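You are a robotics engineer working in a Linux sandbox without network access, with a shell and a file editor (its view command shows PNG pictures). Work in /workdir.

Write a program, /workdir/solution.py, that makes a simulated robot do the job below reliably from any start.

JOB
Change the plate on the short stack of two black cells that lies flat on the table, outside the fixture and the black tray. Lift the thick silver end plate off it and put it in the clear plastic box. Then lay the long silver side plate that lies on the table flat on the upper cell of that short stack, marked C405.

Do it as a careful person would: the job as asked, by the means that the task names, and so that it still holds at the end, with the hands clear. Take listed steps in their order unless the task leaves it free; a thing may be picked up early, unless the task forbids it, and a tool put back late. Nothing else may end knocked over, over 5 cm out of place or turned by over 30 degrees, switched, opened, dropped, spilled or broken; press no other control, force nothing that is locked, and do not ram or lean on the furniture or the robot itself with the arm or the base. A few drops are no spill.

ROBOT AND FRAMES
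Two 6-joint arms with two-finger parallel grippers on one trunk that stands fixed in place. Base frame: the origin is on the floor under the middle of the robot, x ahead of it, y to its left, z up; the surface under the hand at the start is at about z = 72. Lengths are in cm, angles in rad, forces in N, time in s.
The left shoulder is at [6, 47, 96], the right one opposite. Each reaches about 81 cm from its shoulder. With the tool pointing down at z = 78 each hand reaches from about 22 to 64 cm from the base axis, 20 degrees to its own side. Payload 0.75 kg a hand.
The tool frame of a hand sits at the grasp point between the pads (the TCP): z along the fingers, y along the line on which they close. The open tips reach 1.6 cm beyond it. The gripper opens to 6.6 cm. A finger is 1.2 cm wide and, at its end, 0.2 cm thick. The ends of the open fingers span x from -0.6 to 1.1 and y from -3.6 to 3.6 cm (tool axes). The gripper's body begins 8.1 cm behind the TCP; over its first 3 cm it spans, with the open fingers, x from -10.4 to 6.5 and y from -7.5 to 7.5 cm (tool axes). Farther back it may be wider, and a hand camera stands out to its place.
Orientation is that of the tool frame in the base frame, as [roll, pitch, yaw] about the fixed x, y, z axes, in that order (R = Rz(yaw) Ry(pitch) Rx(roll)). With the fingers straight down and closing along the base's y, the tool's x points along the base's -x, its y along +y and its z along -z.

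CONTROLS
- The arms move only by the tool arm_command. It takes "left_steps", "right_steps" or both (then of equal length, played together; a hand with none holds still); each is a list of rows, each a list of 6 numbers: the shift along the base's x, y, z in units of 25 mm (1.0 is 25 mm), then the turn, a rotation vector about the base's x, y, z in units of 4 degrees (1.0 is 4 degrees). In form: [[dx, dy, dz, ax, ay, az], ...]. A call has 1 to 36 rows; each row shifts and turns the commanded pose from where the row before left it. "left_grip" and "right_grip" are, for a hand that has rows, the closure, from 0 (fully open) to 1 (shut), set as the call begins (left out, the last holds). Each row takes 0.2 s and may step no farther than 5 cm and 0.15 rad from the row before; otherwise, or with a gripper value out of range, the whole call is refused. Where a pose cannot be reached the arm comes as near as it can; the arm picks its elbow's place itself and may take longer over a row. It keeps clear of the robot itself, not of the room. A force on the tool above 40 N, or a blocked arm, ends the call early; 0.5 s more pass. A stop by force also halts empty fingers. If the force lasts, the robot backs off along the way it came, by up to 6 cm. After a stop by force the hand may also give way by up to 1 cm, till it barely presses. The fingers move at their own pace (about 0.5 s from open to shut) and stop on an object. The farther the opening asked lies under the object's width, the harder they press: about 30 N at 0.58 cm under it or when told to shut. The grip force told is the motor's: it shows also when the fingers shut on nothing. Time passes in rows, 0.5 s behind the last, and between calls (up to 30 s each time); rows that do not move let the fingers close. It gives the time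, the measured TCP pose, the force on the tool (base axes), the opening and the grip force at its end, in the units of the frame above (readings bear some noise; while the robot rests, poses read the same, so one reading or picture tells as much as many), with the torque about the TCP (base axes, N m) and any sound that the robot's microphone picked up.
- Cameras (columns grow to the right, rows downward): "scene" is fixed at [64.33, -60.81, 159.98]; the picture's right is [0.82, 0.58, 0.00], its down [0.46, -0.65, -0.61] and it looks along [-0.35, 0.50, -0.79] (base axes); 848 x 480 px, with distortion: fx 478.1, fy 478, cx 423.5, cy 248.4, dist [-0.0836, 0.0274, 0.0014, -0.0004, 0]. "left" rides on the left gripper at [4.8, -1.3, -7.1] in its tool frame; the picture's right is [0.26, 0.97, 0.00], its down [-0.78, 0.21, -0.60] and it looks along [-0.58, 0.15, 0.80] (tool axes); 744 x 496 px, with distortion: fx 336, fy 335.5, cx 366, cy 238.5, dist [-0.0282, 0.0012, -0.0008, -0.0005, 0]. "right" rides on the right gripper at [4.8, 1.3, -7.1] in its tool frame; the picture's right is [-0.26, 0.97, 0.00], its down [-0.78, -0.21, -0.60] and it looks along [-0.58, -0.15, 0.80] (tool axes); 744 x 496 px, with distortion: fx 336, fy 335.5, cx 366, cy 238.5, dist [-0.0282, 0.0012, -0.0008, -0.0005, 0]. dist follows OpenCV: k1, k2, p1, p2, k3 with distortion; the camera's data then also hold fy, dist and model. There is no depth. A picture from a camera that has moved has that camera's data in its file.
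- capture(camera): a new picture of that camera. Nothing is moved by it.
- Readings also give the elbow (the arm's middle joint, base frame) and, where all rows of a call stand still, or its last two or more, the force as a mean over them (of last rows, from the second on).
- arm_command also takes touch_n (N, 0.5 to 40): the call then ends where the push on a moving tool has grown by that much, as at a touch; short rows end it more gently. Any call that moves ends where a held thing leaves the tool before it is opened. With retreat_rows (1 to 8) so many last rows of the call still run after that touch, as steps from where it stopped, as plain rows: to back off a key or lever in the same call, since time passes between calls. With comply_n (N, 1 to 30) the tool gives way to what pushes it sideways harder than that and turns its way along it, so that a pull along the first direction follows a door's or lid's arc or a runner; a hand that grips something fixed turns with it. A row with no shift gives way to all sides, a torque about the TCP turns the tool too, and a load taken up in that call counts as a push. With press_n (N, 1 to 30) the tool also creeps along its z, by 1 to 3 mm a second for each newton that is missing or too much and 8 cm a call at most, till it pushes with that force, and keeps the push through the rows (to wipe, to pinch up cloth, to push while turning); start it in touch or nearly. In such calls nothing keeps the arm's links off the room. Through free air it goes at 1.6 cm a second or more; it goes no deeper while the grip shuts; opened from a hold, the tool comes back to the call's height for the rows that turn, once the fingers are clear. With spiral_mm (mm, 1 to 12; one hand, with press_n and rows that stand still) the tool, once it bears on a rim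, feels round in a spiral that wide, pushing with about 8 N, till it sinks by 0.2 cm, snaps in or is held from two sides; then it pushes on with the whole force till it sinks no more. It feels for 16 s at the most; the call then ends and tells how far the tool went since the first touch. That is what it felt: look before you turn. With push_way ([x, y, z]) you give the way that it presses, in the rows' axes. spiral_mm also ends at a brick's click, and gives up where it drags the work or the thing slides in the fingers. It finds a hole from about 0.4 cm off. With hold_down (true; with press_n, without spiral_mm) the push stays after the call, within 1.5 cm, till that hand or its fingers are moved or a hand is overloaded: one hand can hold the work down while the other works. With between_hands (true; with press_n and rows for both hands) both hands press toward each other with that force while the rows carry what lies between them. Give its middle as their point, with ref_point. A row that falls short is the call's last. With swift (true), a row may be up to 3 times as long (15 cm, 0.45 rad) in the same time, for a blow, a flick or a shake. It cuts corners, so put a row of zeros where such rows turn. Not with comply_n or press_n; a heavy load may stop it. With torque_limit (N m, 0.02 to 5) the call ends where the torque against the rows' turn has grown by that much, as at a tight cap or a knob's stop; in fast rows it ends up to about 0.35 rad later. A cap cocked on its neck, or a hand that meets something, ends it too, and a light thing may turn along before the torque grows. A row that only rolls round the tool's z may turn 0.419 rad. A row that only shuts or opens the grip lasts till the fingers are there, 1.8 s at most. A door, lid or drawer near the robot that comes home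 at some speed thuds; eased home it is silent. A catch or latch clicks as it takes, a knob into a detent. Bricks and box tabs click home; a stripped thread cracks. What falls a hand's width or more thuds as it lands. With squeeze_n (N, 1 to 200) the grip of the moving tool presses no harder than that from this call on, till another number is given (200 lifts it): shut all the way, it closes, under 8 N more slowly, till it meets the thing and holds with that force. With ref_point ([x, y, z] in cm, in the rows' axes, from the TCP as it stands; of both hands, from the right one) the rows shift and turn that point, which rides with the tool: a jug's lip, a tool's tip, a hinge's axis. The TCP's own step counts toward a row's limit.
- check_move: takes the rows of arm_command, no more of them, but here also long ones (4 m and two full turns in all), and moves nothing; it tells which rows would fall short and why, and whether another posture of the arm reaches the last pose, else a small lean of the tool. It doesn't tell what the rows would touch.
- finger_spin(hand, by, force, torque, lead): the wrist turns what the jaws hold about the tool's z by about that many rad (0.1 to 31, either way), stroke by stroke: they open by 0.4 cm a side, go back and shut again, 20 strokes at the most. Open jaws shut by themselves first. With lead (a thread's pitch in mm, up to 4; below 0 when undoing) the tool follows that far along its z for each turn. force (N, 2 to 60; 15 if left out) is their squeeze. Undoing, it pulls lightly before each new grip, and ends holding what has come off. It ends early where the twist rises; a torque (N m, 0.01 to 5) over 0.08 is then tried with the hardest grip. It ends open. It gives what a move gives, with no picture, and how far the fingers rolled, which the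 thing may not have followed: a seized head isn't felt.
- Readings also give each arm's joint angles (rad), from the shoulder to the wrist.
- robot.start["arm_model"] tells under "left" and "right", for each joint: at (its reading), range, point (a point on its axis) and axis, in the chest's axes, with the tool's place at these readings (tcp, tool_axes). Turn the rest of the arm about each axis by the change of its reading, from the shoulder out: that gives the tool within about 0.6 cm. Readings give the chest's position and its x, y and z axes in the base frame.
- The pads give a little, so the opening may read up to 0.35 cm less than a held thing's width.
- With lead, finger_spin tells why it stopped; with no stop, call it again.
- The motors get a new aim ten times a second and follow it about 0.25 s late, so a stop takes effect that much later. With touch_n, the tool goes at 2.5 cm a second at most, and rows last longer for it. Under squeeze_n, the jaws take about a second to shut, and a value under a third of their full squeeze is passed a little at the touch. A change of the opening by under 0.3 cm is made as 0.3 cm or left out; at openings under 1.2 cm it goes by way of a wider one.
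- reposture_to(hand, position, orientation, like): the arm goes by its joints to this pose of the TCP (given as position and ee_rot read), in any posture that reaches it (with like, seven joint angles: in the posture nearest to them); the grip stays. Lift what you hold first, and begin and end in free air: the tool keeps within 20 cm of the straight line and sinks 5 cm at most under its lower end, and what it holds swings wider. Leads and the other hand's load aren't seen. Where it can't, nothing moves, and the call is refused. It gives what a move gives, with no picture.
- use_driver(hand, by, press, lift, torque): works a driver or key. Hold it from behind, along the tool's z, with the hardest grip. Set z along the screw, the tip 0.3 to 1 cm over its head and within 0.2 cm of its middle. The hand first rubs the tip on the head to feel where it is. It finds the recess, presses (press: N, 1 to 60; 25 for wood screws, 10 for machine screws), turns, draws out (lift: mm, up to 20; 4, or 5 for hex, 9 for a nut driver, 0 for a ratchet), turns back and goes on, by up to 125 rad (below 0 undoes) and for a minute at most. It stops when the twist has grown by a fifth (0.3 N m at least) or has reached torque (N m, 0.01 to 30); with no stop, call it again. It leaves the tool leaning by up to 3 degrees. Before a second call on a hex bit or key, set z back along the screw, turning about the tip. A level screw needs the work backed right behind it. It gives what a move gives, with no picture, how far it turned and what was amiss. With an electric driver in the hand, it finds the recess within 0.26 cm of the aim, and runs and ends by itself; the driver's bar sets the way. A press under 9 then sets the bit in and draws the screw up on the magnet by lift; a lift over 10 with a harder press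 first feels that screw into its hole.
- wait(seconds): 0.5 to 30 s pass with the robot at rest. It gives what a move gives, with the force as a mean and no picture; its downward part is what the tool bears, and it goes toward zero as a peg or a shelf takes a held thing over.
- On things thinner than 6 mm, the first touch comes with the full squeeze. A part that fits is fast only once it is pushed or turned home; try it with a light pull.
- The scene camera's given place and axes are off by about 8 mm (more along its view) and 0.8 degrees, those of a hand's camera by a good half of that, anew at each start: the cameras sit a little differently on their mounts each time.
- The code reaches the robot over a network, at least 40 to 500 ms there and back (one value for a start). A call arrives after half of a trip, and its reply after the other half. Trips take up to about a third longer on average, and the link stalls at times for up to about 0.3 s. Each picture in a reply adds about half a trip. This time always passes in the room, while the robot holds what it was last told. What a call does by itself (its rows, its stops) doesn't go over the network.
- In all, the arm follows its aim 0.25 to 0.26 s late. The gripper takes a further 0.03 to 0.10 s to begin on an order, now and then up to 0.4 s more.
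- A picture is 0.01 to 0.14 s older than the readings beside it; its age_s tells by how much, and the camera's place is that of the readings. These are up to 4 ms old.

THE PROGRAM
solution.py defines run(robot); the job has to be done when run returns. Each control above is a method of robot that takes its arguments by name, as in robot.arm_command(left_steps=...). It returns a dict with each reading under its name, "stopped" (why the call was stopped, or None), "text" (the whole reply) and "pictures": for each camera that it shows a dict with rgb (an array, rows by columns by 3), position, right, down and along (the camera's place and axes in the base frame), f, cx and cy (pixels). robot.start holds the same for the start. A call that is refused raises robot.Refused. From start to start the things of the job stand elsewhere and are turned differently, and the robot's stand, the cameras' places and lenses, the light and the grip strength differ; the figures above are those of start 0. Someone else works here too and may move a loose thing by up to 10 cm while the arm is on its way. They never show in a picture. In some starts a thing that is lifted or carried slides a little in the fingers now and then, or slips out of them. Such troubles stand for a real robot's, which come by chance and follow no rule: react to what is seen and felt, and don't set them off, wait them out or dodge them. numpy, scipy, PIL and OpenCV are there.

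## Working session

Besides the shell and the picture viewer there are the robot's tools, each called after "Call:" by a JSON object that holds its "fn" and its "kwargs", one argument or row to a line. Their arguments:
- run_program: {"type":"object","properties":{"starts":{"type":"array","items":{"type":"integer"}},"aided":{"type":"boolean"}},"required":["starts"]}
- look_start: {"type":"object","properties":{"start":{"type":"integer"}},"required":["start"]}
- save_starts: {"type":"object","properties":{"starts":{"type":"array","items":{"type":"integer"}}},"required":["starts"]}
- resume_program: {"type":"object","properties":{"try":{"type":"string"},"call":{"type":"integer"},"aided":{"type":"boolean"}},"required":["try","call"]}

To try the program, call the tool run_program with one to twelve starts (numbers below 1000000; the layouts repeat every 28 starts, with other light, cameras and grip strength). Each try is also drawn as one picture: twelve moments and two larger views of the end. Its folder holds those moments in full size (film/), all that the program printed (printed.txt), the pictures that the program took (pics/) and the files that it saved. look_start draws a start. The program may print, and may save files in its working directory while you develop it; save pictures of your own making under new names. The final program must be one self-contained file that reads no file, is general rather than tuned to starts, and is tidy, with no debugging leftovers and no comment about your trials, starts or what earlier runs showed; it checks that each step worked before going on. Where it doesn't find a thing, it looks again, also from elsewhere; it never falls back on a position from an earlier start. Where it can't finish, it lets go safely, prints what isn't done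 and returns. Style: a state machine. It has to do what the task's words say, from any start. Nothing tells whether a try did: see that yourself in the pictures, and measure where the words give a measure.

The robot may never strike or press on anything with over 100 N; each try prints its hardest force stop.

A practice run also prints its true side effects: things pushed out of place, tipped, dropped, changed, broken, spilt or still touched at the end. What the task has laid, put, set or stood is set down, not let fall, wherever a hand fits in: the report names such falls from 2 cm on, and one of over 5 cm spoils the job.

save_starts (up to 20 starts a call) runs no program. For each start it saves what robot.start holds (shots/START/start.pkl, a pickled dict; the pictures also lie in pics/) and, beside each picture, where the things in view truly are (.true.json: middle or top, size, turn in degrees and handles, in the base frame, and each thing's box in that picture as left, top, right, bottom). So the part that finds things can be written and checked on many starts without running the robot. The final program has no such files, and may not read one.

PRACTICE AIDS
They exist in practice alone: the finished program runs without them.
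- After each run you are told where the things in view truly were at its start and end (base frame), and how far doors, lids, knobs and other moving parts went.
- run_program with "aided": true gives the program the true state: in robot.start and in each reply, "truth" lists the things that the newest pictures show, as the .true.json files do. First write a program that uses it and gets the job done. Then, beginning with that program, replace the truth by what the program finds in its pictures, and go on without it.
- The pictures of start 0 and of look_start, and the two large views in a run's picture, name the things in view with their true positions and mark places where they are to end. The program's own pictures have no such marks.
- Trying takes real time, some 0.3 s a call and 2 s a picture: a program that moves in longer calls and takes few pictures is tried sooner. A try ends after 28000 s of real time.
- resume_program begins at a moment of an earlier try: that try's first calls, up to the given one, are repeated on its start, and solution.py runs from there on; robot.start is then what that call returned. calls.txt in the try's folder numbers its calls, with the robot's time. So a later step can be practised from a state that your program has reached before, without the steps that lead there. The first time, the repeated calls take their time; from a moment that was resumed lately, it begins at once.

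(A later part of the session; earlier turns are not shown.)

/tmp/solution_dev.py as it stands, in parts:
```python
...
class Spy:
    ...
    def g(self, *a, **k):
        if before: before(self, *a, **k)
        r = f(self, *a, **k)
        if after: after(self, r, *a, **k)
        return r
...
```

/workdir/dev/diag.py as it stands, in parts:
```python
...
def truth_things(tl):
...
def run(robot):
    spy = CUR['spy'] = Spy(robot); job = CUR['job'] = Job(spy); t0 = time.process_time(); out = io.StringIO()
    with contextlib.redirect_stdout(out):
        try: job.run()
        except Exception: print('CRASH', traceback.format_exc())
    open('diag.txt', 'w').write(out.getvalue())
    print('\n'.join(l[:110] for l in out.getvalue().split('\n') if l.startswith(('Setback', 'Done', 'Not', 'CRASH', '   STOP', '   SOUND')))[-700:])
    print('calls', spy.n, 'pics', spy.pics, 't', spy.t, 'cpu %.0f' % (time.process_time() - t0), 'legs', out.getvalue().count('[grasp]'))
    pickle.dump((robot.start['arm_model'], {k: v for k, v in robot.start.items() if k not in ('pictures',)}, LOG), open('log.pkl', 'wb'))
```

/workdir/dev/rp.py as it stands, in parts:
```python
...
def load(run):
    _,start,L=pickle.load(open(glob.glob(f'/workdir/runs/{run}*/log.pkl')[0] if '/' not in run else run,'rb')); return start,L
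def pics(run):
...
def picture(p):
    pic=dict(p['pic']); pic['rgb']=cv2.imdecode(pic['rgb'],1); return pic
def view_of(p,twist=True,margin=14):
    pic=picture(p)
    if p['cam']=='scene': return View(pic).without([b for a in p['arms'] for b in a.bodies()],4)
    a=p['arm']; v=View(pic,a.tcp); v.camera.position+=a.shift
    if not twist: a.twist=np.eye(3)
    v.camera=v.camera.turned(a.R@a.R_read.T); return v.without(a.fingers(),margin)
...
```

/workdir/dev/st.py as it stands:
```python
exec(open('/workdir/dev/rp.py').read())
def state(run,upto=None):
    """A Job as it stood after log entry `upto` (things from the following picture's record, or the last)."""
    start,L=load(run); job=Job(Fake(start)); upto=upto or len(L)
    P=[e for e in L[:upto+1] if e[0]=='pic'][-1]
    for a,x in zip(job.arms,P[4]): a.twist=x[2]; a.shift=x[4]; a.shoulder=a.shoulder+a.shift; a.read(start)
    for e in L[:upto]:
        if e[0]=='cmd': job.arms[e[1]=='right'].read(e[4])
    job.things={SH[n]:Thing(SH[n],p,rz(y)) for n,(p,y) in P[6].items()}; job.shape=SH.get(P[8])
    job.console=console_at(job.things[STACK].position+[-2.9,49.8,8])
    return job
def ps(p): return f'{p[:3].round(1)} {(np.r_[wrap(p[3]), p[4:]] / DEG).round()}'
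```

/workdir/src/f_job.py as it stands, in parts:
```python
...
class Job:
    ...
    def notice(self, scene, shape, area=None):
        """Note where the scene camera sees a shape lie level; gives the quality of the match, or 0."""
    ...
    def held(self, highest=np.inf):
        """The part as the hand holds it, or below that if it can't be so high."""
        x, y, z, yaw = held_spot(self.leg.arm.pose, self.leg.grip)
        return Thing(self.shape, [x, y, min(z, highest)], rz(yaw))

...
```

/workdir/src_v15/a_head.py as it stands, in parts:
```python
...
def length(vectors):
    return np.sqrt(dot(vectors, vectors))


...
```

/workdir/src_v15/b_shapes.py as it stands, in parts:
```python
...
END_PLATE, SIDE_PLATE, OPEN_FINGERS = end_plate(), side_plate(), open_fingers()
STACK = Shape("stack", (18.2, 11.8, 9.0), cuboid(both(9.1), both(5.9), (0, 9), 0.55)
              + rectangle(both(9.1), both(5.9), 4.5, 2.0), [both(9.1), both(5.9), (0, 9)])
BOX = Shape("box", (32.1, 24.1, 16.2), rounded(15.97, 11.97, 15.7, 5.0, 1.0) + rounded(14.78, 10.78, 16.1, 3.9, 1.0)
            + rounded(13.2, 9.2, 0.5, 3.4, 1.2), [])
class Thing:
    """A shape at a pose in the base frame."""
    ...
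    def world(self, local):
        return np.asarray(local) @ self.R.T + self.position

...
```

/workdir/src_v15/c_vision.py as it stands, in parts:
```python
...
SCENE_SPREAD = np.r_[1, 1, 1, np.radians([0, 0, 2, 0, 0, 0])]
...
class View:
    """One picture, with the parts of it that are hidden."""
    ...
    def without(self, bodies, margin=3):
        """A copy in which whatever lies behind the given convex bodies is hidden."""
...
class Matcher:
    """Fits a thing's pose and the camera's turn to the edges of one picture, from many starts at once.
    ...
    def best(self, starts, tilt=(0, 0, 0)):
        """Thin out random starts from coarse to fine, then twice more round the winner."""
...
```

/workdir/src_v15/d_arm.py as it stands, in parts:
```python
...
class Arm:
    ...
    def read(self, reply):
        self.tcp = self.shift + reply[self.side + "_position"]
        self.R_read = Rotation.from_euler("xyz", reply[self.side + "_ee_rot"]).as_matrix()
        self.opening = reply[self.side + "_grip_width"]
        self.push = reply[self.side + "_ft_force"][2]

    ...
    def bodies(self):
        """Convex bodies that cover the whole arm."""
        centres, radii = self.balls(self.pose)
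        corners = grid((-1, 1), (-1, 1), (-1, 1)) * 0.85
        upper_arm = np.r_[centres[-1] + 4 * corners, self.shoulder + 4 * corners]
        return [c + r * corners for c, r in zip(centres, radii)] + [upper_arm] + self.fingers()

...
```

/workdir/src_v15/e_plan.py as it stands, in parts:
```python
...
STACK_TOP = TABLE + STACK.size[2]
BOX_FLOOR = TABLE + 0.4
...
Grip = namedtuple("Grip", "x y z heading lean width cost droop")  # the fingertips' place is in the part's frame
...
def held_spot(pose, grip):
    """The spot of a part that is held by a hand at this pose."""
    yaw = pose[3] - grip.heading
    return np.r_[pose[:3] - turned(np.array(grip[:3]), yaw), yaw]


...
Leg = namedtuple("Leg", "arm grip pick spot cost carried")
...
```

Call:
{"fn": "run_program", "kwargs": {
  "starts": [176,177,178,179,180,181,182,183,184,185,186,187]
}}

```text
start 176: the program ran to its end; ended at 402 s after 166 calls; force stops 0; side effects: none; picture: runs/059_start176/film.png
truly, at the start (base frame, cm): end plate middle [54.8, -8.0, 82.0], turned -90.0 degrees; reject box middle [38.0, -30.0, 80.1], turned 0.0 degrees; side plate middle [48.5, 23.9, 72.8], turned 137.0 degrees; battery cell middle [53.0, -7.8, 78.7], turned 0.0 degrees; battery cell middle [53.0, -7.8, 74.2], turned 0.0 degrees
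truly, at the end (base frame, cm): end plate middle [37.3, -29.3, 73.4], turned 2.0 degrees; reject box middle [38.0, -30.0, 80.1], turned 0.0 degrees; side plate middle [52.8, -8.7, 81.8], turned -176.0 degrees; battery cell middle [53.0, -7.8, 78.7], turned 0.0 degrees
truly, parts that move: tall yellow clamp slides from 0 (shut) to 20 (open) mm: 0 at the start, 0 to 0 on the way, 0 at the end; short yellow clamp slides from 0 (shut) to 20 (open) mm: 0 at the start, 0 to 0 on the way, 0 at the end; near black pusher slides from 0 (shut) to 20 (open) mm: 0 at the start, 0 to 0 on the way, 0 at the end; red stop button slides from 0 (shut) to 8 (open) mm: 0 at the start, 0 to 0 on the way, 0 at the end; rear clamp switch turns from 0 (shut) to 90 (open) degrees: 0 at the start, 0 to 0 on the way, 0 at the end; front clamp switch turns from 0 (shut) to 90 (open) degrees: 0 at the start, 0 to 0 on the way, 0 at the end; side clamp switch turns from 0 (shut) to 90 (open) degrees: 0 at the start, 0 to 0 on the way, 0 at the end; blue reset button slides from 0 (shut) to 4 (open) mm: -0 at the start, -0 to -0 on the way, -0 at the end
Setback: the end plate isn't under the hand.
The end plate is in the box and the side plate lies on the stack.

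start 177: the program ran to its end; ended at 324 s after 133 calls; force stops 0; side effects: none; picture: runs/059_start177/film.png
truly, at the start (base frame, cm): end plate middle [54.8, -3.0, 82.0], turned -90.0 degrees; reject box middle [38.0, -25.0, 80.1], turned 0.0 degrees; side plate middle [35.4, 29.7, 72.8], turned 153.0 degrees; battery cell middle [53.0, -2.8, 78.7], turned 0.0 degrees; battery cell middle [53.0, -2.8, 74.2], turned 0.0 degrees
truly, at the end (base frame, cm): end plate middle [38.6, -24.6, 73.4], turned -179.0 degrees; reject box middle [38.0, -25.0, 80.1], turned 0.0 degrees; side plate middle [53.3, -3.7, 81.8], turned -3.0 degrees; battery cell middle [53.0, -2.8, 78.7], turned 0.0 degrees
truly, parts that move: tall yellow clamp slides from 0 (shut) to 20 (open) mm: 0 at the start, 0 to 0 on the way, 0 at the end; red stop button slides from 0 (shut) to 8 (open) mm: 0 at the start, 0 to 0 on the way, 0 at the end; short yellow clamp slides from 0 (shut) to 20 (open) mm: 0 at the start, 0 to 0 on the way, 0 at the end; near black pusher slides from 0 (shut) to 20 (open) mm: 0 at the start, 0 to 0 on the way, 0 at the end; rear clamp switch turns from 0 (shut) to 90 (open) degrees: 0 at the start, 0 to 0 on the way, 0 at the end; front clamp switch turns from 0 (shut) to 90 (open) degrees: 0 at the start, 0 to 0 on the way, 0 at the end; side clamp switch turns from 0 (shut) to 90 (open) degrees: 0 at the start, 0 to 0 on the way, 0 at the end; blue reset button slides from 0 (shut) to 4 (open) mm: -0 at the start, -0 to -0 on the way, -0 at the end
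The end plate is in the box and the side plate lies on the stack.

start 178: the program ran to its end; ended at 252 s after 107 calls; force stops 0; side effects: none; picture: runs/059_start178/film.png
truly, at the start (base frame, cm): end plate middle [54.8, -3.0, 82.0], turned -90.0 degrees; reject box middle [38.0, -25.0, 80.1], turned 0.0 degrees; side plate middle [51.2, 24.1, 72.8], turned -171.0 degrees; battery cell middle [53.0, -2.8, 78.7], turned 0.0 degrees; battery cell middle [53.0, -2.8, 74.2], turned 0.0 degrees
truly, at the end (base frame, cm): end plate middle [37.2, -25.2, 73.4], turned -179.0 degrees; reject box middle [38.0, -25.0, 80.1], turned 0.0 degrees; side plate middle [53.1, -2.7, 81.8], turned 180.0 degrees; battery cell middle [53.0, -2.8, 78.7], turned 0.0 degrees
truly, parts that move: blue reset button slides from 0 (shut) to 4 (open) mm: -0 at the start, -0 to -0 on the way, -0 at the end; console power switch turns from 0 (shut) to 90 (open) degrees: 90 at the start, 90 to 90 on the way, 90 at the end; red stop button slides from 0 (shut) to 8 (open) mm: 0 at the start, 0 to 0 on the way, 0 at the end; rear clamp switch turns from 0 (shut) to 90 (open) degrees: 0 at the start, 0 to 0 on the way, 0 at the end; front clamp switch turns from 0 (shut) to 90 (open) degrees: 0 at the start, 0 to 0 on the way, 0 at the end; side clamp switch turns from 0 (shut) to 90 (open) degrees: 0 at the start, 0 to 0 on the way, 0 at the end; tall yellow clamp slides from 0 (shut) to 20 (open) mm: 0 at the start, 0 to 0 on the way, 0 at the end; short yellow clamp slides from 0 (shut) to 20 (open) mm: 0 at the start, 0 to 0 on the way, 0 at the end
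The end plate is in the box and the side plate lies on the stack.

start 179: the program ran to its end; ended at 410 s after 171 calls; force stops 0; side effects: end plate was dropped, not set down; end plate was let fall 21 cm into its place; picture: runs/059_start179/film.png
truly, at the start (base frame, cm): end plate middle [49.8, -3.0, 82.0], turned -90.0 degrees; reject box middle [35.4, -29.0, 80.1], turned -10.0 degrees; side plate middle [34.6, 20.1, 72.8], turned -49.0 degrees; battery cell middle [48.0, -2.8, 78.7], turned 0.0 degrees; battery cell middle [48.0, -2.8, 74.2], turned 0.0 degrees
truly, at the end (base frame, cm): end plate middle [36.5, -29.5, 73.4], turned 169.0 degrees; reject box middle [35.4, -29.0, 80.1], turned -10.0 degrees; side plate middle [48.1, -3.1, 81.8], turned 3.0 degrees; battery cell middle [48.0, -2.8, 78.7], turned 0.0 degrees
truly, parts that move: red stop button slides from 0 (shut) to 8 (open) mm: 0 at the start, 0 to 0 on the way, 0 at the end; rear clamp switch turns from 0 (shut) to 90 (open) degrees: 0 at the start, 0 to 0 on the way, 0 at the end; front clamp switch turns from 0 (shut) to 90 (open) degrees: 0 at the start, 0 to 0 on the way, 0 at the end; tall yellow clamp slides from 0 (shut) to 20 (open) mm: 0 at the start, 0 to 0 on the way, 0 at the end; short yellow clamp slides from 0 (shut) to 20 (open) mm: 0 at the start, 0 to 0 on the way, 0 at the end; near black pusher slides from 0 (shut) to 20 (open) mm: 0 at the start, 0 to 0 on the way, 0 at the end
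Setback: the part slipped out of the fingers.
Setback: the part slipped out of the fingers.
The end plate is in the box and the side plate lies on the stack.

start 180: the program ran to its end; ended at 450 s after 157 calls; force stops 0; side effects: none; picture: runs/059_start180/film.png
truly, at the start (base frame, cm): end plate middle [54.8, -3.0, 82.0], turned -90.0 degrees; reject box middle [34.9, -30.7, 80.1], turned -180.0 degrees; side plate middle [57.8, 30.0, 72.8], turned -159.0 degrees; battery cell middle [53.0, -2.8, 78.7], turned 0.0 degrees; battery cell middle [53.0, -2.8, 74.2], turned 0.0 degrees
truly, at the end (base frame, cm): end plate middle [35.0, -31.3, 73.4], turned -178.0 degrees; reject box middle [34.9, -30.7, 80.1], turned -180.0 degrees; side plate middle [52.8, -2.7, 81.8], turned -3.0 degrees; battery cell middle [53.0, -2.8, 78.7], turned 0.0 degrees
truly, parts that move: tall yellow clamp slides from 0 (shut) to 20 (open) mm: 0 at the start, 0 to 0 on the way, 0 at the end; red stop button slides from 0 (shut) to 8 (open) mm: 0 at the start, 0 to 0 on the way, 0 at the end; short yellow clamp slides from 0 (shut) to 20 (open) mm: 0 at the start, 0 to 0 on the way, 0 at the end; near black pusher slides from 0 (shut) to 20 (open) mm: 0 at the start, 0 to 0 on the way, 0 at the end; rear clamp switch turns from 0 (shut) to 90 (open) degrees: 0 at the start, 0 to 0 on the way, 0 at the end
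Setback: the side plate isn't under the hand.
The end plate is in the box and the side plate lies on the stack.

start 181: the program ran to its end; ended at 499 s after 190 calls; force stops 0; side effects: none; picture: runs/059_start181/film.png
truly, at the start (base frame, cm): end plate middle [59.8, -8.0, 82.0], turned -90.0 degrees; reject box middle [43.0, -30.0, 80.1], turned 0.0 degrees; side plate middle [57.7, 19.5, 72.8], turned 91.0 degrees; battery cell middle [58.0, -7.8, 78.7], turned 0.0 degrees
truly, at the end (base frame, cm): end plate middle [39.1, -33.2, 73.4], turned -180.0 degrees; reject box middle [38.3, -33.7, 80.1], turned 0.0 degrees; side plate middle [58.1, -7.1, 81.8], turned 0.0 degrees; battery cell middle [58.0, -7.8, 78.7], turned 0.0 degrees
truly, parts that move: red stop button slides from 0 (shut) to 8 (open) mm: 0 at the start, 0 to 0 on the way, 0 at the end; rear clamp switch turns from 0 (shut) to 90 (open) degrees: 0 at the start, 0 to 0 on the way, 0 at the end; front clamp switch turns from 0 (shut) to 90 (open) degrees: 0 at the start, 0 to 0 on the way, 0 at the end; side clamp switch turns from 0 (shut) to 90 (open) degrees: 0 at the start, 0 to 0 on the way, 0 at the end; tall yellow clamp slides from 0 (shut) to 20 (open) mm: 0 at the start, 0 to 0 on the way, 0 at the end; short yellow clamp slides from 0 (shut) to 20 (open) mm: 0 at the start, 0 to 0 on the way, 0 at the end; near black pusher slides from 0 (shut) to 20 (open) mm: 0 at the start, 0 to 0 on the way, 0 at the end; blue reset button slides from 0 (shut) to 4 (open) mm: -0 at the start, -0 to -0 on the way, -0 at the end
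Setback: the part slipped out of the fingers.
Setback: the part slipped out of the fingers.
The end plate is in the box and the side plate lies on the stack.

start 182: the program ran to its end; ended at 295 s after 118 calls; force stops 0; side effects: none; picture: runs/059_start182/film.png
truly, at the start (base frame, cm): end plate middle [49.8, -3.0, 82.0], turned -90.0 degrees; reject box middle [34.0, -30.2, 80.1], turned 1.0 degrees; side plate middle [33.4, 19.2, 72.8], turned 50.0 degrees; battery cell middle [48.0, -2.8, 78.7], turned 0.0 degrees; battery cell middle [48.0, -2.8, 74.2], turned 0.0 degrees
truly, at the end (base frame, cm): end plate middle [35.4, -28.9, 73.4], turned -176.0 degrees; reject box middle [34.0, -30.2, 80.1], turned 1.0 degrees; side plate middle [47.1, -4.1, 81.8], turned 176.0 degrees; battery cell middle [48.0, -2.8, 78.7], turned 0.0 degrees
truly, parts that move: tall yellow clamp slides from 0 (shut) to 20 (open) mm: 0 at the start, 0 to 0 on the way, 0 at the end; short yellow clamp slides from 0 (shut) to 20 (open) mm: 0 at the start, 0 to 0 on the way, 0 at the end; near black pusher slides from 0 (shut) to 20 (open) mm: 0 at the start, 0 to 0 on the way, 0 at the end; far black pusher slides from 0 (shut) to 12 (open) mm: 0 at the start, 0 to 0 on the way, 0 at the end; red stop button slides from 0 (shut) to 8 (open) mm: 0 at the start, 0 to 0 on the way, 0 at the end; rear clamp switch turns from 0 (shut) to 90 (open) degrees: 0 at the start, 0 to 0 on the way, 0 at the end; front clamp switch turns from 0 (shut) to 90 (open) degrees: 0 at the start, 0 to 0 on the way, 0 at the end; side clamp switch turns from 0 (shut) to 90 (open) degrees: 0 at the start, 0 to 0 on the way, 0 at the end
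Setback: the part slipped out of the fingers.
The end plate is in the box and the side plate lies on the stack.

start 183: the program ran to its end; ended at 297 s after 113 calls; force stops 0; side effects: none; picture: runs/059_start183/film.png
truly, at the start (base frame, cm): end plate middle [54.8, -3.0, 82.0], turned -90.0 degrees; reject box middle [38.0, -25.0, 80.1], turned 0.0 degrees; side plate middle [42.7, 20.7, 72.8], turned -73.0 degrees; battery cell middle [53.0, -2.8, 78.7], turned 0.0 degrees; battery cell middle [53.0, -2.8, 74.2], turned 0.0 degrees
truly, at the end (base frame, cm): end plate middle [37.5, -24.3, 73.4], turned -179.0 degrees; reject box middle [38.0, -25.0, 80.1], turned 0.0 degrees; side plate middle [52.2, -2.6, 81.8], turned -3.0 degrees; battery cell middle [53.0, -2.8, 78.7], turned 0.0 degrees
truly, parts that move: rear clamp switch turns from 0 (shut) to 90 (open) degrees: 0 at the start, 0 to 0 on the way, 0 at the end; front clamp switch turns from 0 (shut) to 90 (open) degrees: 0 at the start, 0 to 0 on the way, 0 at the end; side clamp switch turns from 0 (shut) to 90 (open) degrees: 0 at the start, 0 to 0 on the way, 0 at the end; blue reset button slides from 0 (shut) to 4 (open) mm: -0 at the start, -0 to -0 on the way, -0 at the end; console power switch turns from 0 (shut) to 90 (open) degrees: 90 at the start, 90 to 90 on the way, 90 at the end; red stop button slides from 0 (shut) to 8 (open) mm: 0 at the start, 0 to 0 on the way, 0 at the end; tall yellow clamp slides from 0 (shut) to 20 (open) mm: 0 at the start, 0 to 0 on the way, 0 at the end; short yellow clamp slides from 0 (shut) to 20 (open) mm: 0 at the start, 0 to 0 on the way, 0 at the end
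The end plate is in the box and the side plate lies on the stack.

start 184: the program ran to its end; ended at 271 s after 100 calls; force stops 0; side effects: none; picture: runs/059_start184/film.png
truly, at the start (base frame, cm): end plate middle [59.8, -3.0, 82.0], turned -90.0 degrees; reject box middle [43.0, -25.0, 80.1], turned 0.0 degrees; side plate middle [42.5, 28.3, 72.8], turned 91.0 degrees; battery cell middle [58.0, -2.8, 78.7], turned 0.0 degrees
truly, at the end (base frame, cm): end plate middle [45.9, -25.4, 73.4], turned 179.0 degrees; reject box middle [43.0, -25.0, 80.1], turned 0.0 degrees; side plate middle [57.7, -2.5, 81.8], turned -9.0 degrees; battery cell middle [58.0, -2.8, 78.7], turned 0.0 degrees
truly, parts that move: red stop button slides from 0 (shut) to 8 (open) mm: 0 at the start, 0 to 0 on the way, 0 at the end; tall yellow clamp slides from 0 (shut) to 20 (open) mm: 0 at the start, 0 to 0 on the way, 0 at the end; short yellow clamp slides from 0 (shut) to 20 (open) mm: 0 at the start, 0 to 0 on the way, 0 at the end; near black pusher slides from 0 (shut) to 20 (open) mm: 0 at the start, 0 to 0 on the way, 0 at the end; rear clamp switch turns from 0 (shut) to 90 (open) degrees: 0 at the start, 0 to 0 on the way, 0 at the end; front clamp switch turns from 0 (shut) to 90 (open) degrees: 0 at the start, 0 to 0 on the way, 0 at the end; side clamp switch turns from 0 (shut) to 90 (open) degrees: 0 at the start, 0 to 0 on the way, 0 at the end
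The end plate is in the box and the side plate lies on the stack.

start 185: the program ran to its end; ended at 871 s after 318 calls; force stops 0; side effects: side plate was dropped, not set down; side plate was let fall 12 cm into its place; picture: runs/059_start185/film.png
truly, at the start (base frame, cm): end plate middle [54.8, -3.0, 82.0], turned -90.0 degrees; reject box middle [40.1, -29.0, 80.1], turned 4.0 degrees; side plate middle [57.9, 21.2, 72.8], turned 87.0 degrees; battery cell middle [53.0, -2.8, 78.7], turned 0.0 degrees; battery cell middle [53.0, -2.8, 74.2], turned 0.0 degrees
truly, at the end (base frame, cm): end plate middle [35.9, -28.9, 73.4], turned -176.0 degrees; reject box middle [34.1, -27.6, 80.1], turned 4.0 degrees; side plate middle [54.0, 14.0, 72.8], turned 1.0 degrees; battery cell middle [53.0, -2.8, 78.7], turned 0.0 degrees
truly, parts that move: tall yellow clamp slides from 0 (shut) to 20 (open) mm: 0 at the start, 0 to 0 on the way, 0 at the end; short yellow clamp slides from 0 (shut) to 20 (open) mm: 0 at the start, 0 to 0 on the way, 0 at the end; near black pusher slides from 0 (shut) to 20 (open) mm: 0 at the start, 0 to 0 on the way, 0 at the end; red stop button slides from 0 (shut) to 8 (open) mm: 0 at the start, 0 to 0 on the way, 0 at the end; rear clamp switch turns from 0 (shut) to 90 (open) degrees: 0 at the start, 0 to 0 on the way, 0 at the end; front clamp switch turns from 0 (shut) to 90 (open) degrees: 0 at the start, 0 to 0 on the way, 0 at the end; side clamp switch turns from 0 (shut) to 90 (open) degrees: 0 at the start, 0 to 0 on the way, 0 at the end; console power switch turns from 0 (shut) to 90 (open) degrees: 90 at the start, 90 to 90 on the way, 90 at the end
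Setback: the part slipped out of the fingers.
Setback: the fingers missed the side plate.
Setback: the fingers missed the side plate.
Setback: the fingers missed the side plate.
Setback: the fingers missed the side plate.
Setback: the left arm has no clear way.
Setback: the fingers missed the side plate.
Setback: the left arm has no clear way.
Setback: the fingers missed the side plate.
Setback: the left arm has no clear way.
Setback: the fingers missed the side plate.
Setback: the left arm has no clear way.
Setback: the fingers missed the side plate.
Setback: the left arm has no clear way.
Not done: the side plate isn't laid on the stack.

start 186: the program ran to its end; ended at 272 s after 107 calls; force stops 0; side effects: none; picture: runs/059_start186/film.png
truly, at the start (base frame, cm): end plate middle [54.8, -3.0, 82.0], turned -90.0 degrees; reject box middle [38.0, -25.0, 80.1], turned 0.0 degrees; side plate middle [38.5, 20.2, 72.8], turned -111.0 degrees; battery cell middle [53.0, -2.8, 78.7], turned 0.0 degrees
truly, at the end (base frame, cm): end plate middle [37.0, -24.9, 73.4], turned -179.0 degrees; reject box middle [38.0, -25.0, 80.1], turned 0.0 degrees; side plate middle [52.5, -3.1, 81.8], turned -9.0 degrees; battery cell middle [53.0, -2.8, 78.7], turned 0.0 degrees
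truly, parts that move: red stop button slides from 0 (shut) to 8 (open) mm: 0 at the start, 0 to 0 on the way, 0 at the end; rear clamp switch turns from 0 (shut) to 90 (open) degrees: 0 at the start, 0 to 0 on the way, 0 at the end; front clamp switch turns from 0 (shut) to 90 (open) degrees: 0 at the start, 0 to 0 on the way, 0 at the end; side clamp switch turns from 0 (shut) to 90 (open) degrees: 0 at the start, 0 to 0 on the way, 0 at the end; console power switch turns from 0 (shut) to 90 (open) degrees: 90 at the start, 90 to 90 on the way, 90 at the end; tall yellow clamp slides from 0 (shut) to 20 (open) mm: 0 at the start, 0 to 0 on the way, 0 at the end; short yellow clamp slides from 0 (shut) to 20 (open) mm: 0 at the start, 0 to 0 on the way, 0 at the end; near black pusher slides from 0 (shut) to 20 (open) mm: 0 at the start, 0 to 0 on the way, 0 at the end
The end plate is in the box and the side plate lies on the stack.

start 187: the program ran to its end; ended at 384 s after 160 calls; force stops 0; side effects: none; picture: runs/059_start187/film.png
truly, at the start (base frame, cm): end plate middle [59.8, 2.0, 82.0], turned -90.0 degrees; reject box middle [43.0, -20.0, 80.1], turned 0.0 degrees; side plate middle [60.7, 26.6, 72.8], turned 179.0 degrees; battery cell middle [58.0, 2.2, 78.7], turned 0.0 degrees; battery cell middle [58.0, 2.2, 74.2], turned 0.0 degrees
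truly, at the end (base frame, cm): end plate middle [43.9, -19.8, 73.4], turned 179.0 degrees; reject box middle [43.0, -20.0, 80.1], turned 0.0 degrees; side plate middle [58.6, 1.7, 81.8], turned -179.0 degrees; battery cell middle [58.0, 2.2, 78.7], turned 0.0 degrees
truly, parts that move: red stop button slides from 0 (shut) to 8 (open) mm: 0 at the start, 0 to 0 on the way, 0 at the end; rear clamp switch turns from 0 (shut) to 90 (open) degrees: 0 at the start, 0 to 0 on the way, 0 at the end; tall yellow clamp slides from 0 (shut) to 20 (open) mm: 0 at the start, 0 to 0 on the way, 0 at the end; short yellow clamp slides from 0 (shut) to 20 (open) mm: 0 at the start, 0 to 0 on the way, 0 at the end; near black pusher slides from 0 (shut) to 20 (open) mm: 0 at the start, 0 to 0 on the way, 0 at the end; front clamp switch turns from 0 (shut) to 90 (open) degrees: 0 at the start, 0 to 0 on the way, 0 at the end; side clamp switch turns from 0 (shut) to 90 (open) degrees: 0 at the start, 0 to 0 on the way, 0 at the end; blue reset button slides from 0 (shut) to 4 (open) mm: -0 at the start, -0 to -0 on the way, -0 at the end
Setback: the fingers landed on something.
The end plate is in the box and the side plate lies on the stack.
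```

View /workdir/runs/059_start185/film.png

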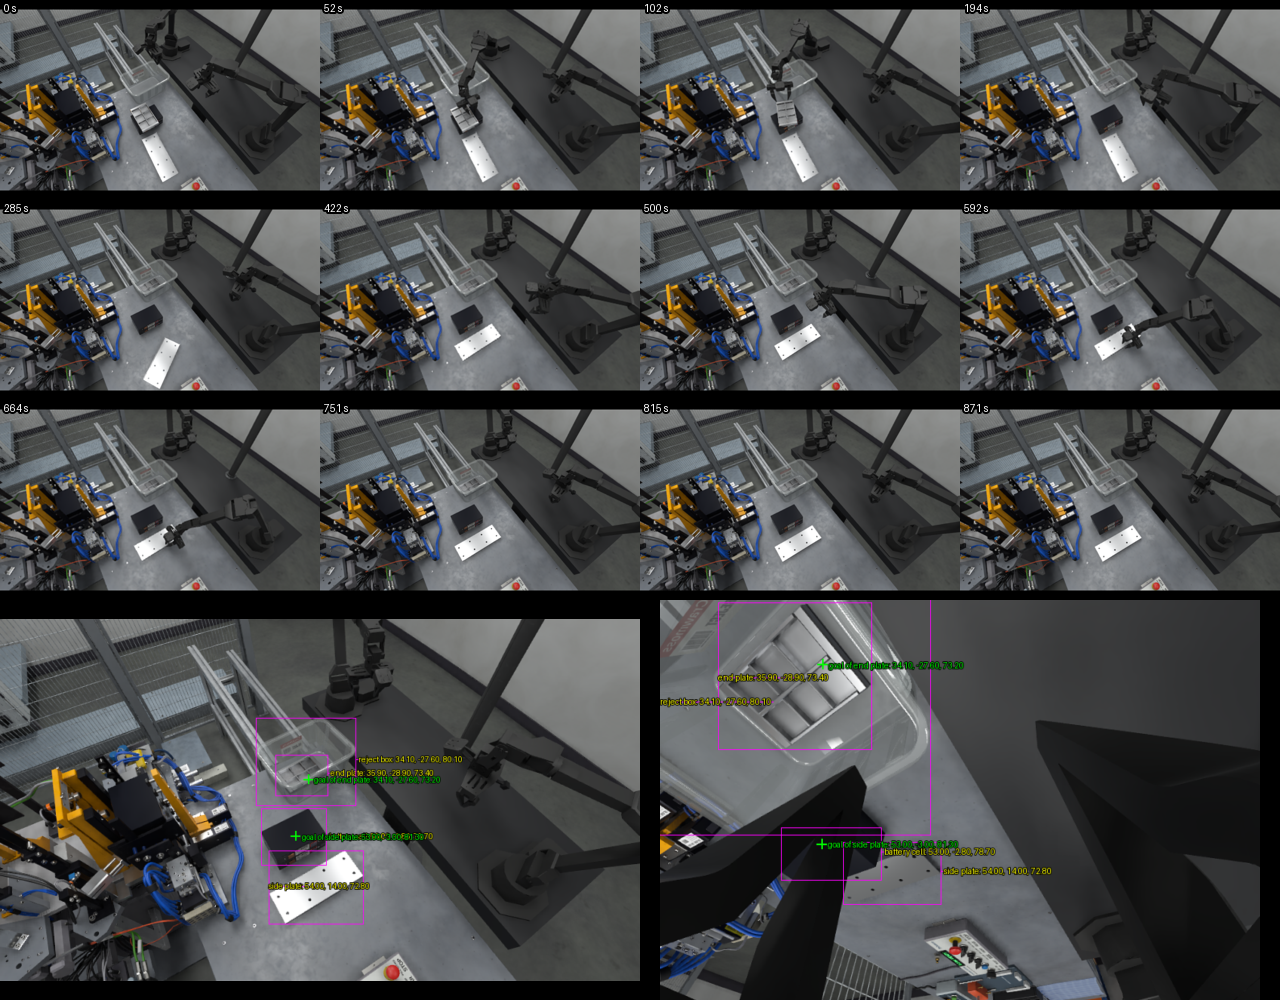

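```bash
cd /workdir; ls runs/059_start185/pics | grep png | tr '\n' ' '; echo; cat runs/059_start179/calls.txt | awk '{printf "%s:%s:%s ", $1,$2,substr($4,1,3)}'; echo; ls runs/059_start179/pics | grep png | tr '\n' ' '
```

```text
000_left.png 000_right.png 000_scene.png 007_scene.png 011_scene.png 012_right.png 016_right.png 027_scene.png 037_scene.png 041_scene.png 042_right.png 046_right.png 056_scene.png 063_scene.png 079_scene.png 082_right.png 083_scene.png 089_scene.png 090_left.png 094_left.png 105_scene.png 112_scene.png 125_scene.png 128_scene.png 129_left.png 135_left.png 144_scene.png 156_scene.png 159_scene.png 160_left.png 163_left.png 181_scene.png 184_scene.png 185_left.png 188_left.png 206_scene.png 209_scene.png 210_left.png 213_left.png 230_scene.png 233_scene.png 234_left.png 237_left.png 254_scene.png 255_scene.png 258_scene.png 259_left.png 264_left.png 279_scene.png 280_scene.png 283_scene.png 284_left.png 287_left.png 303_scene.png 304_scene.png 307_scene.png 308_left.png 311_left.png 328_scene.png 329_scene.png 332_scene.png 333_left.png 336_left.png 353_scene.png 
1:4.6:arm 2:6.3:arm 3:10.1:arm 4:11.3:arm 5:11.4:cap 6:15.6:arm 7:17.2:arm 8:17.4:cap 9:24.5:arm 10:28.4:arm 11:32.0:arm 12:34.2:arm 13:34.4:cap 14:36.9:cap 15:50.6:arm 16:54.6:arm 17:54.8:cap 18:61.1:arm 19:62.6:arm 20:64.0:arm 21:65.1:arm 22:66.2:arm 23:67.2:arm 24:68.9:arm 25:69.0:cap 26:73.5:arm 27:77.3:arm 28:80.3:arm 29:82.0:arm 30:83.6:arm 31:85.5:arm 32:87.1:arm 33:90.6:arm 34:90.8:cap 35:99.5:arm 36:101.5:arm 37:101.7:cap 38:103.9:cap 39:119.2:arm 40:120.3:arm 41:122.2:arm 42:123.2:arm 43:123.3:cap 44:130.1:arm 45:131.2:arm 46:132.3:arm 47:133.1:arm 48:134.0:arm 49:134.8:arm 50:136.7:arm 51:136.9:cap 52:140.5:arm 53:142.1:arm 54:144.4:arm 55:148.4:arm 56:148.6:cap 57:152.8:arm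 58:154.6:arm 59:156.2:arm 60:158.1:arm 61:160.4:arm 62:164.5:arm 63:164.7:cap 64:173.6:arm 65:175.4:arm 66:175.7:cap 67:178.0:cap 68:192.0:arm 69:193.9:arm 70:194.0:cap 71:196.2:cap 72:205.0:arm 73:207.1:arm 74:207.2:cap 75:212.0:arm 76:213.0:arm 77:213.8:arm 78:214.9:arm 79:215.8:arm 80:216.6:arm 81:217.4:arm 82:219.1:arm 83:219.2:cap 84:222.8:arm 85:224.3:arm 86:225.3:arm 87:225.5:cap 88:228.6:arm 89:229.7:arm 90:230.5:arm 91:231.4:arm 92:232.3:arm 93:233.9:arm 94:235.6:arm 95:237.4:arm 96:240.5:arm 97:244.8:arm 98:244.9:cap 99:248.3:cap 100:254.8:arm 101:256.6:arm 102:256.8:cap 103:258.8:cap 104:268.9:arm 105:271.3:arm 106:271.5:cap 107:277.6:arm 108:278.9:arm 109:279.7:arm 110:280.8:arm 111:281.6:arm 112:282.5:arm 113:283.3:arm 114:285.4:arm 115:285.5:cap 116:290.7:arm 117:292.3:arm 118:293.6:arm 119:297.2:arm 120:297.4:cap 121:301.4:arm 122:302.4:arm 123:303.2:arm 124:304.2:arm 125:305.1:arm 126:305.9:arm 127:307.6:arm 128:309.2:arm 129:311.1:arm 130:314.4:arm 131:319.1:arm 132:319.2:cap 133:329.6:arm 134:331.4:arm 135:331.6:cap 136:333.8:cap 137:344.7:arm 138:345.7:arm 139:348.2:arm 140:348.4:cap 141:354.5:arm 142:355.5:arm 143:355.7:cap 144:361.9:arm 145:363.0:arm 146:363.9:arm 147:364.9:arm 148:365.8:arm 149:366.6:arm 150:367.5:arm 151:369.1:arm 152:369.4:cap 153:374.5:arm 154:375.9:arm 155:378.2:arm 156:382.9:arm 157:383.0:cap 158:388.0:arm 159:389.3:arm 160:390.3:arm 161:391.4:arm 162:392.4:arm 163:393.5:arm 164:394.6:arm 165:396.2:arm 166:397.9:arm 167:399.5:arm 168:403.2:arm 169:406.9:arm 170:409.7:arm 171:409.9:cap 
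000_left.png 000_right.png 000_scene.png 007_scene.png 011_left.png 018_scene.png 019_right.png 023_right.png 033_scene.png 045_scene.png 049_scene.png 050_right.png 056_right.png 065_scene.png 071_scene.png 079_scene.png 083_scene.png 084_right.png 088_scene.png 089_right.png 093_right.png 103_scene.png 107_scene.png 119_scene.png 120_scene.png 123_scene.png 124_left.png 128_left.png 137_scene.png 142_scene.png 155_scene.png 158_scene.png 159_left.png 163_left.png 167_left.png 176_scene.png 181_scene.png 196_scene.png 
```

```bash
cd /workdir; python3 - <<'E'
import cv2,numpy as np
def m(fs,out):
    ims=[cv2.resize(cv2.imread(f),(640,400)) for f in fs]
    for im,f in zip(ims,fs): cv2.putText(im,f[-17:],(5,20),0,0.6,(0,255,255),2)
    cv2.imwrite(out,np.vstack([np.hstack(ims[i:i+2]) for i in range(0,len(ims),2)]))
d='runs/059_start185/pics/'; e='runs/059_start179/pics/'
m([d+'160_left.png',d+'163_left.png',e+'103_scene.png',e+'107_scene.png',e+'119_scene.png',e+'071_scene.png'],'view/a185.png')
E
```

```text
(no output)
```

View /workdir/view/a185.png

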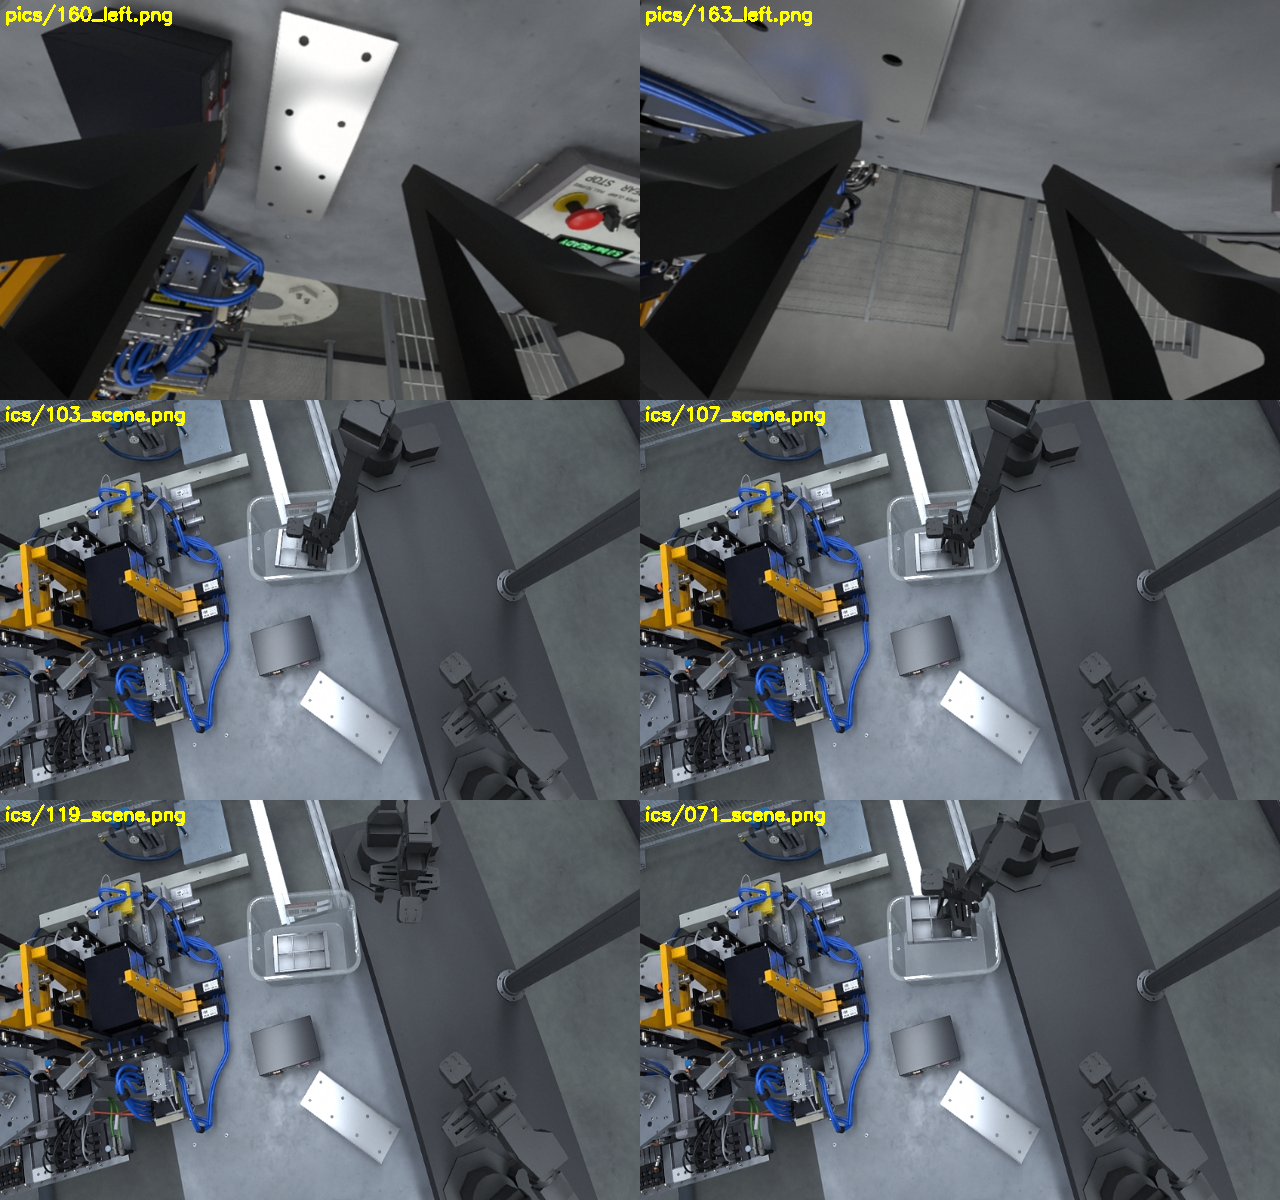

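```bash
cd /workdir; cat > dev/q19.py <<'E'
exec(open('/workdir/dev/st.py').read())
def timed(f,*a):
    t=time.process_time(); r=f(*a); return r,round(time.process_time()-t,2)
for run in ('057_start172','057_start175','058_start166','054_start153','054_start161'):
    start,L=load(run); P=pics(run); idx=[i for i,e in enumerate(L) if e[0]=='pic']
    for p,i in zip(P,idx):
        if p['state']!='aim': continue
        job=state(run,i); arm=next(a for a in job.arms if a.opening<1); grip=Grip(*p['grip'])
        target=BOX if job.shape is END_PLATE else STACK
        job.leg=Leg(arm,grip,arm.pose,np.r_[held_spot(arm.pose,grip)[:2],BOX_FLOOR if target is BOX else STACK_TOP,held_spot(arm.pose,grip)[3],0],0,True)
        pic=picture(p)
        scene,t0=timed(lambda:View(pic).without([b for a in job.arms for b in a.bodies()],4))
        _,t1=timed(job.check_load,scene); job.things[job.shape]=job.held(); old=job.things[target]
        q,t2=timed(job.notice,scene,target); d,t3=timed(job.destinations); _,t4=timed(job.reroute,arm.pose)
        print(run,job.shape.name,'view',t0,'load',t1,'notice',t2,'dest',t3,len(d),'reroute',t4,'q',round(q,2),'moved',(job.things[target].position-old.position).round(1))
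E
python3 dev/q19.py
```

```text
057_start172 end plate view 0.01 load 0.27 notice 0.82 dest 0.06 56 reroute 0.13 q 0.57 moved [ 0. -0.  0.]
057_start172 side plate view 0.0 load 0.36 notice 0.13 dest 1.17 1186 reroute 1.11 q 0 moved [0. 0. 0.]
057_start175 end plate view 0.0 load 0.36 notice 1.09 dest 0.05 18 reroute 0.22 q 0.49 moved [0.3 0.2 0. ]
057_start175 side plate view 0.0 load 0.36 notice 0.14 dest 0.97 1138 reroute 1.01 q 0.65 moved [ 0. -0.  0.]
057_start175 side plate view 0.0 load 0.38 notice 0.15 dest 0.96 1112 reroute 0.99 q 0.59 moved [-0.  -0.1  0. ]
058_start166 end plate view 0.0 load 0.35 notice 1.07 dest 0.05 14 reroute 0.16 q 0.54 moved [-0. -0.  0.]
058_start166 side plate view 0.0 load 0.38 notice 0.14 dest 1.02 1144 reroute 0.93 q 0 moved [0. 0. 0.]
054_start153 end plate view 0.0 load 0.33 notice 1.02 dest 0.14 338 reroute 0.24 q 0.56 moved [ 0.  -0.1  0. ]
054_start153 side plate view 0.0 load 0.36 notice 0.15 dest 1.08 1118 reroute 1.08 q 0 moved [0. 0. 0.]
054_start153 side plate view 0.0 load 0.35 notice 0.15 dest 1.09 1118 reroute 0.98 q 0 moved [0. 0. 0.]
054_start161 end plate view 0.0 load 0.35 notice 1.07 dest 0.08 196 reroute 0.23 q 0.38 moved [-0.1  0.3  0. ]
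054_start161 end plate view 0.0 load 0.33 notice 1.04 dest 0.08 190 reroute 0.18 q 0.44 moved [ 0.2 -0.   0. ]
054_start161 side plate view 0.0 load 0.33 notice 0.13 dest 1.25 1368 reroute 1.23 q 0.58 moved [-0.1 -0.2  0. ]
```

```bash
cd /workdir; cat > dev/q20.py <<'E'
exec(open('/workdir/dev/st.py').read())
import re
D=[]
for d in sorted(glob.glob('/workdir/runs/0[2-5]*_start*/log.pkl')):
    run=d.split('/')[-2]
    if run.startswith('055'): continue
    try: _,start,L=pickle.load(open(d,'rb'))
    except Exception as e: continue
    last=truth_things(start.get('truth')).get(BOX); prev='start'; legs_=0
    for e in L:
        if e[0]!='pic' or not e[3]: continue
        b=truth_things(e[3]).get(BOX)
        if b is None: continue
        if last is not None and length((b.position-last.position)[:2])>2: print(run,'box moved',(b.position-last.position)[:2].round(1),'between',prev,'and',e[5],e[8])
        last=b; prev=e[5]
    t=open(d.replace('log.pkl','diag.txt')).read()
    if int(run[:3])<40: continue
    for m in re.finditer(r'\[aim\][^\[]*?\n(?:    shift .*\n)?    load .*\n    #\d+ box .*\n    route \[\'\[(.*?)\] .* from \[(.*?)\]',t):
        a,b=(np.array(g.split(),float) for g in m.groups())
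        if b[2]>90: D.append(np.r_[(b-a)[:2],b[2]])
D=np.array(D); print(len(D)); print(np.percentile(D,[0,5,25,50,75,95,100],axis=0))
E
python3 dev/q20.py
```

```text
024_start7 box moved [ 6.1 -0.9] between survey and approach end plate
029_start13 box moved [ 6.2 -0.8] between survey and approach end plate
030_start19 box moved [-3.9  3.5] between approach and hover end plate
030_start2 box moved [-1.5 -1.9] between survey and approach end plate
030_start2 box moved [-2.  -2.6] between approach and approach end plate
031_start28 box moved [ 3.2 -4. ] between approach and hover end plate
031_start31 box moved [ 6.9 -4.4] between approach and hover end plate
031_start35 box moved [7.1 0.3] between approach and approach end plate
032_start45 box moved [-6.2  3.9] between approach and hover end plate
033_start59 box moved [ 8.1 -0.8] between approach and hover end plate
033_start60 box moved [-4.4  3.3] between survey and approach end plate
033_start62 box moved [ 8.8 -4.2] between approach and hover end plate
035_start62 box moved [-4.8  3.2] between approach and hover end plate
035_start66 box moved [ 4.1 -2.9] between survey and approach end plate
039_start72 box moved [-3.8 -3.3] between survey and approach end plate
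039_start74 box moved [-1.7  2.5] between approach and hover end plate
046_start107 box moved [5.6 1.9] between approach and hover end plate
047_start117 box moved [4.9 1.2] between survey and approach end plate
047_start125 box moved [-5.3 -3.7] between approach and hover end plate
054_start153 box moved [6.2 0.2] between survey and approach end plate
054_start153 box moved [2.4 0.1] between approach and approach end plate
054_start159 box moved [ 4.5 -3.5] between survey and approach end plate
054_start161 box moved [ 6.3 -3. ] between survey and approach end plate
054_start161 box moved [ 2.3 -1.1] between approach and approach end plate
41
[[-5.1 -1.1 90.2]
 [-4.6 -1.  93.4]
 [-2.2 -0.3 95.3]
 [ 0.   0.1 96.5]
 [ 0.6  0.6 98.1]
 [ 1.8  1.5 98.8]
 [ 2.5  4.9 99. ]]
```

```bash
cd /workdir; python3 - <<'E'
import cv2,numpy as np
def m(fs,out):
    ims=[cv2.resize(cv2.imread(f),(640,400)) for f in fs]
    for im,f in zip(ims,fs): cv2.putText(im,f[-17:],(5,20),0,0.6,(0,255,255),2)
    cv2.imwrite(out,np.vstack([np.hstack(ims[i:i+2]) for i in range(0,len(ims),2)]))
e='runs/059_start179/pics/'
m([e+'079_scene.png',e+'084_right.png',e+'089_right.png',e+'093_right.png'],'view/a179.png')
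E
cat > dev/q21.py <<'E'
exec(open('/workdir/dev/st.py').read())
for d in sorted(glob.glob('/workdir/runs/054_start*'))+sorted(glob.glob('/workdir/runs/047_start*')):
    run=d.split('/')[-1]
    start,L=load(run); P=pics(run); idx=[i for i,e in enumerate(L) if e[0]=='pic']
    for p,i in zip(P,idx):
        if p['state']!='aim' or p['shape']!='end plate': continue
        job=state(run,i); arm=next(a for a in job.arms if a.opening<1); grip=Grip(*p['grip'])
        job.leg=Leg(arm,grip,arm.pose,None,0,True); held=job.held(); box=job.things[BOX]
        if held.position[2]<86: continue
        scene=view_of(p); t=time.process_time(); v=scene.without([held.world(held.shape.corners)],2)
        q=Matcher(v,box,SCENE_SPREAD/4).best(600); t=time.process_time()-t
        moved=[Matcher(v,Thing(BOX,box.world(s),box.R),SCENE_SPREAD/4).best(600).quality for s in ([3,0,0],[-5,0,0],[8,0,0],[0,3,0],[0,-3,0],[3,3,0])]
        job.things[END_PLATE]=held; full=job.notice(scene,BOX)
        print(run,'quick %.2f s%.2f t%.2f'%(q.quality,q.share,t),'if moved',np.array(moved),'full %.2f'%full,(job.things[BOX].position-box.position)[:2].round(1))
E
python3 dev/q21.py
```

```text
054_start152 quick 0.64 s0.88 t0.19 if moved [0.56 0.34 0.32 0.35 0.39 0.3 ] full 0.64 [0.1 0. ]
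054_start153 quick 0.50 s0.82 t0.17 if moved [0.49 0.28 0.18 0.47 0.51 0.32] full 0.56 [ 0.  -0.1]
054_start154 quick 0.66 s0.73 t0.16 if moved [0.44 0.37 0.25 0.5  0.4  0.14] full 0.68 [ 0. -0.]
054_start155 quick 0.47 s0.82 t0.17 if moved [0.34 0.22 0.09 0.47 0.34 0.23] full 0.51 [0.  0.2]
054_start156 quick 0.46 s0.83 t0.16 if moved [0.35 0.34 0.16 0.47 0.44 0.24] full 0.48 [0. 0.]
054_start156 quick 0.51 s0.78 t0.16 if moved [0.32 0.2  0.28 0.49 0.48 0.33] full 0.52 [-0.   0.1]
054_start157 quick 0.65 s0.68 t0.16 if moved [0.25 0.31 0.2  0.44 0.49 0.14] full 0.65 [-0. -0.]
054_start159 quick 0.59 s1.00 t0.16 if moved [0.42 0.27 0.25 0.42 0.39 0.19] full 0.59 [0. 0.]
054_start159 quick 0.67 s0.71 t0.17 if moved [0.38 0.3  0.37 0.48 0.52 0.26] full 0.67 [0. 0.]
054_start160 quick 0.69 s0.67 t0.17 if moved [0.53 0.31 0.31 0.46 0.33 0.22] full 0.70 [-0.   0.1]
054_start161 quick 0.36 s0.94 t0.16 if moved [0.2  0.19 0.12 0.3  0.38 0.18] full 0.38 [-0.1  0.3]
054_start161 quick 0.39 s0.83 t0.17 if moved [0.3  0.14 0.14 0.31 0.41 0.16] full 0.44 [ 0.2 -0. ]
054_start162 quick 0.58 s0.82 t0.16 if moved [0.42 0.36 0.18 0.57 0.45 0.3 ] full 0.58 [-0.   0.2]
054_start163 quick 0.52 s0.80 t0.16 if moved [0.33 0.27 0.12 0.33 0.47 0.22] full 0.52 [-0.  0.]
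047_start106 quick 0.47 s0.79 t0.17 if moved [0.16 0.16 0.11 0.28 0.23 0.06] full 0.47 [0.  0.1]
047_start117 quick 0.42 s0.86 t0.16 if moved [0.36 0.34 0.24 0.26 0.29 0.23] full 0.46 [ 0.1 -0.7]
047_start118 quick 0.55 s0.70 t0.16 if moved [0.38 0.29 0.17 0.29 0.29 0.07] full 0.57 [-0.  -0.1]
047_start119 quick 0.47 s0.82 t0.16 if moved [0.33 0.19 0.14 0.46 0.4  0.3 ] full 0.51 [ 0.3 -0.1]
047_start120 quick 0.62 s0.73 t0.16 if moved [0.6  0.39 0.21 0.63 0.45 0.05] full 0.63 [-0.1  0. ]
047_start121 quick 0.55 s0.82 t0.17 if moved [0.3  0.24 0.19 0.35 0.37 0.18] full 0.56 [0. 0.]
047_start122 quick 0.59 s0.71 t0.16 if moved [0.42 0.29 0.16 0.4  0.28 0.26] full 0.61 [-0.  0.]
047_start123 quick 0.58 s0.72 t0.16 if moved [0.5  0.26 0.26 0.38 0.39 0.17] full 0.59 [-0.1  0. ]
047_start124 quick 0.48 s0.82 t0.16 if moved [0.45 0.3  0.2  0.43 0.5  0.47] full 0.51 [0.1 0.1]
047_start125 quick 0.66 s0.73 t0.16 if moved [0.41 0.28 0.3  0.38 0.4  0.21] full 0.67 [0. 0.]
047_start126 quick 0.66 s0.69 t0.16 if moved [0.38 0.31 0.21 0.5  0.57 0.17] full 0.66 [ 0. -0.]
047_start127 quick 0.62 s0.71 t0.16 if moved [0.45 0.3  0.21 0.45 0.4  0.17] full 0.64 [0. 0.]
```

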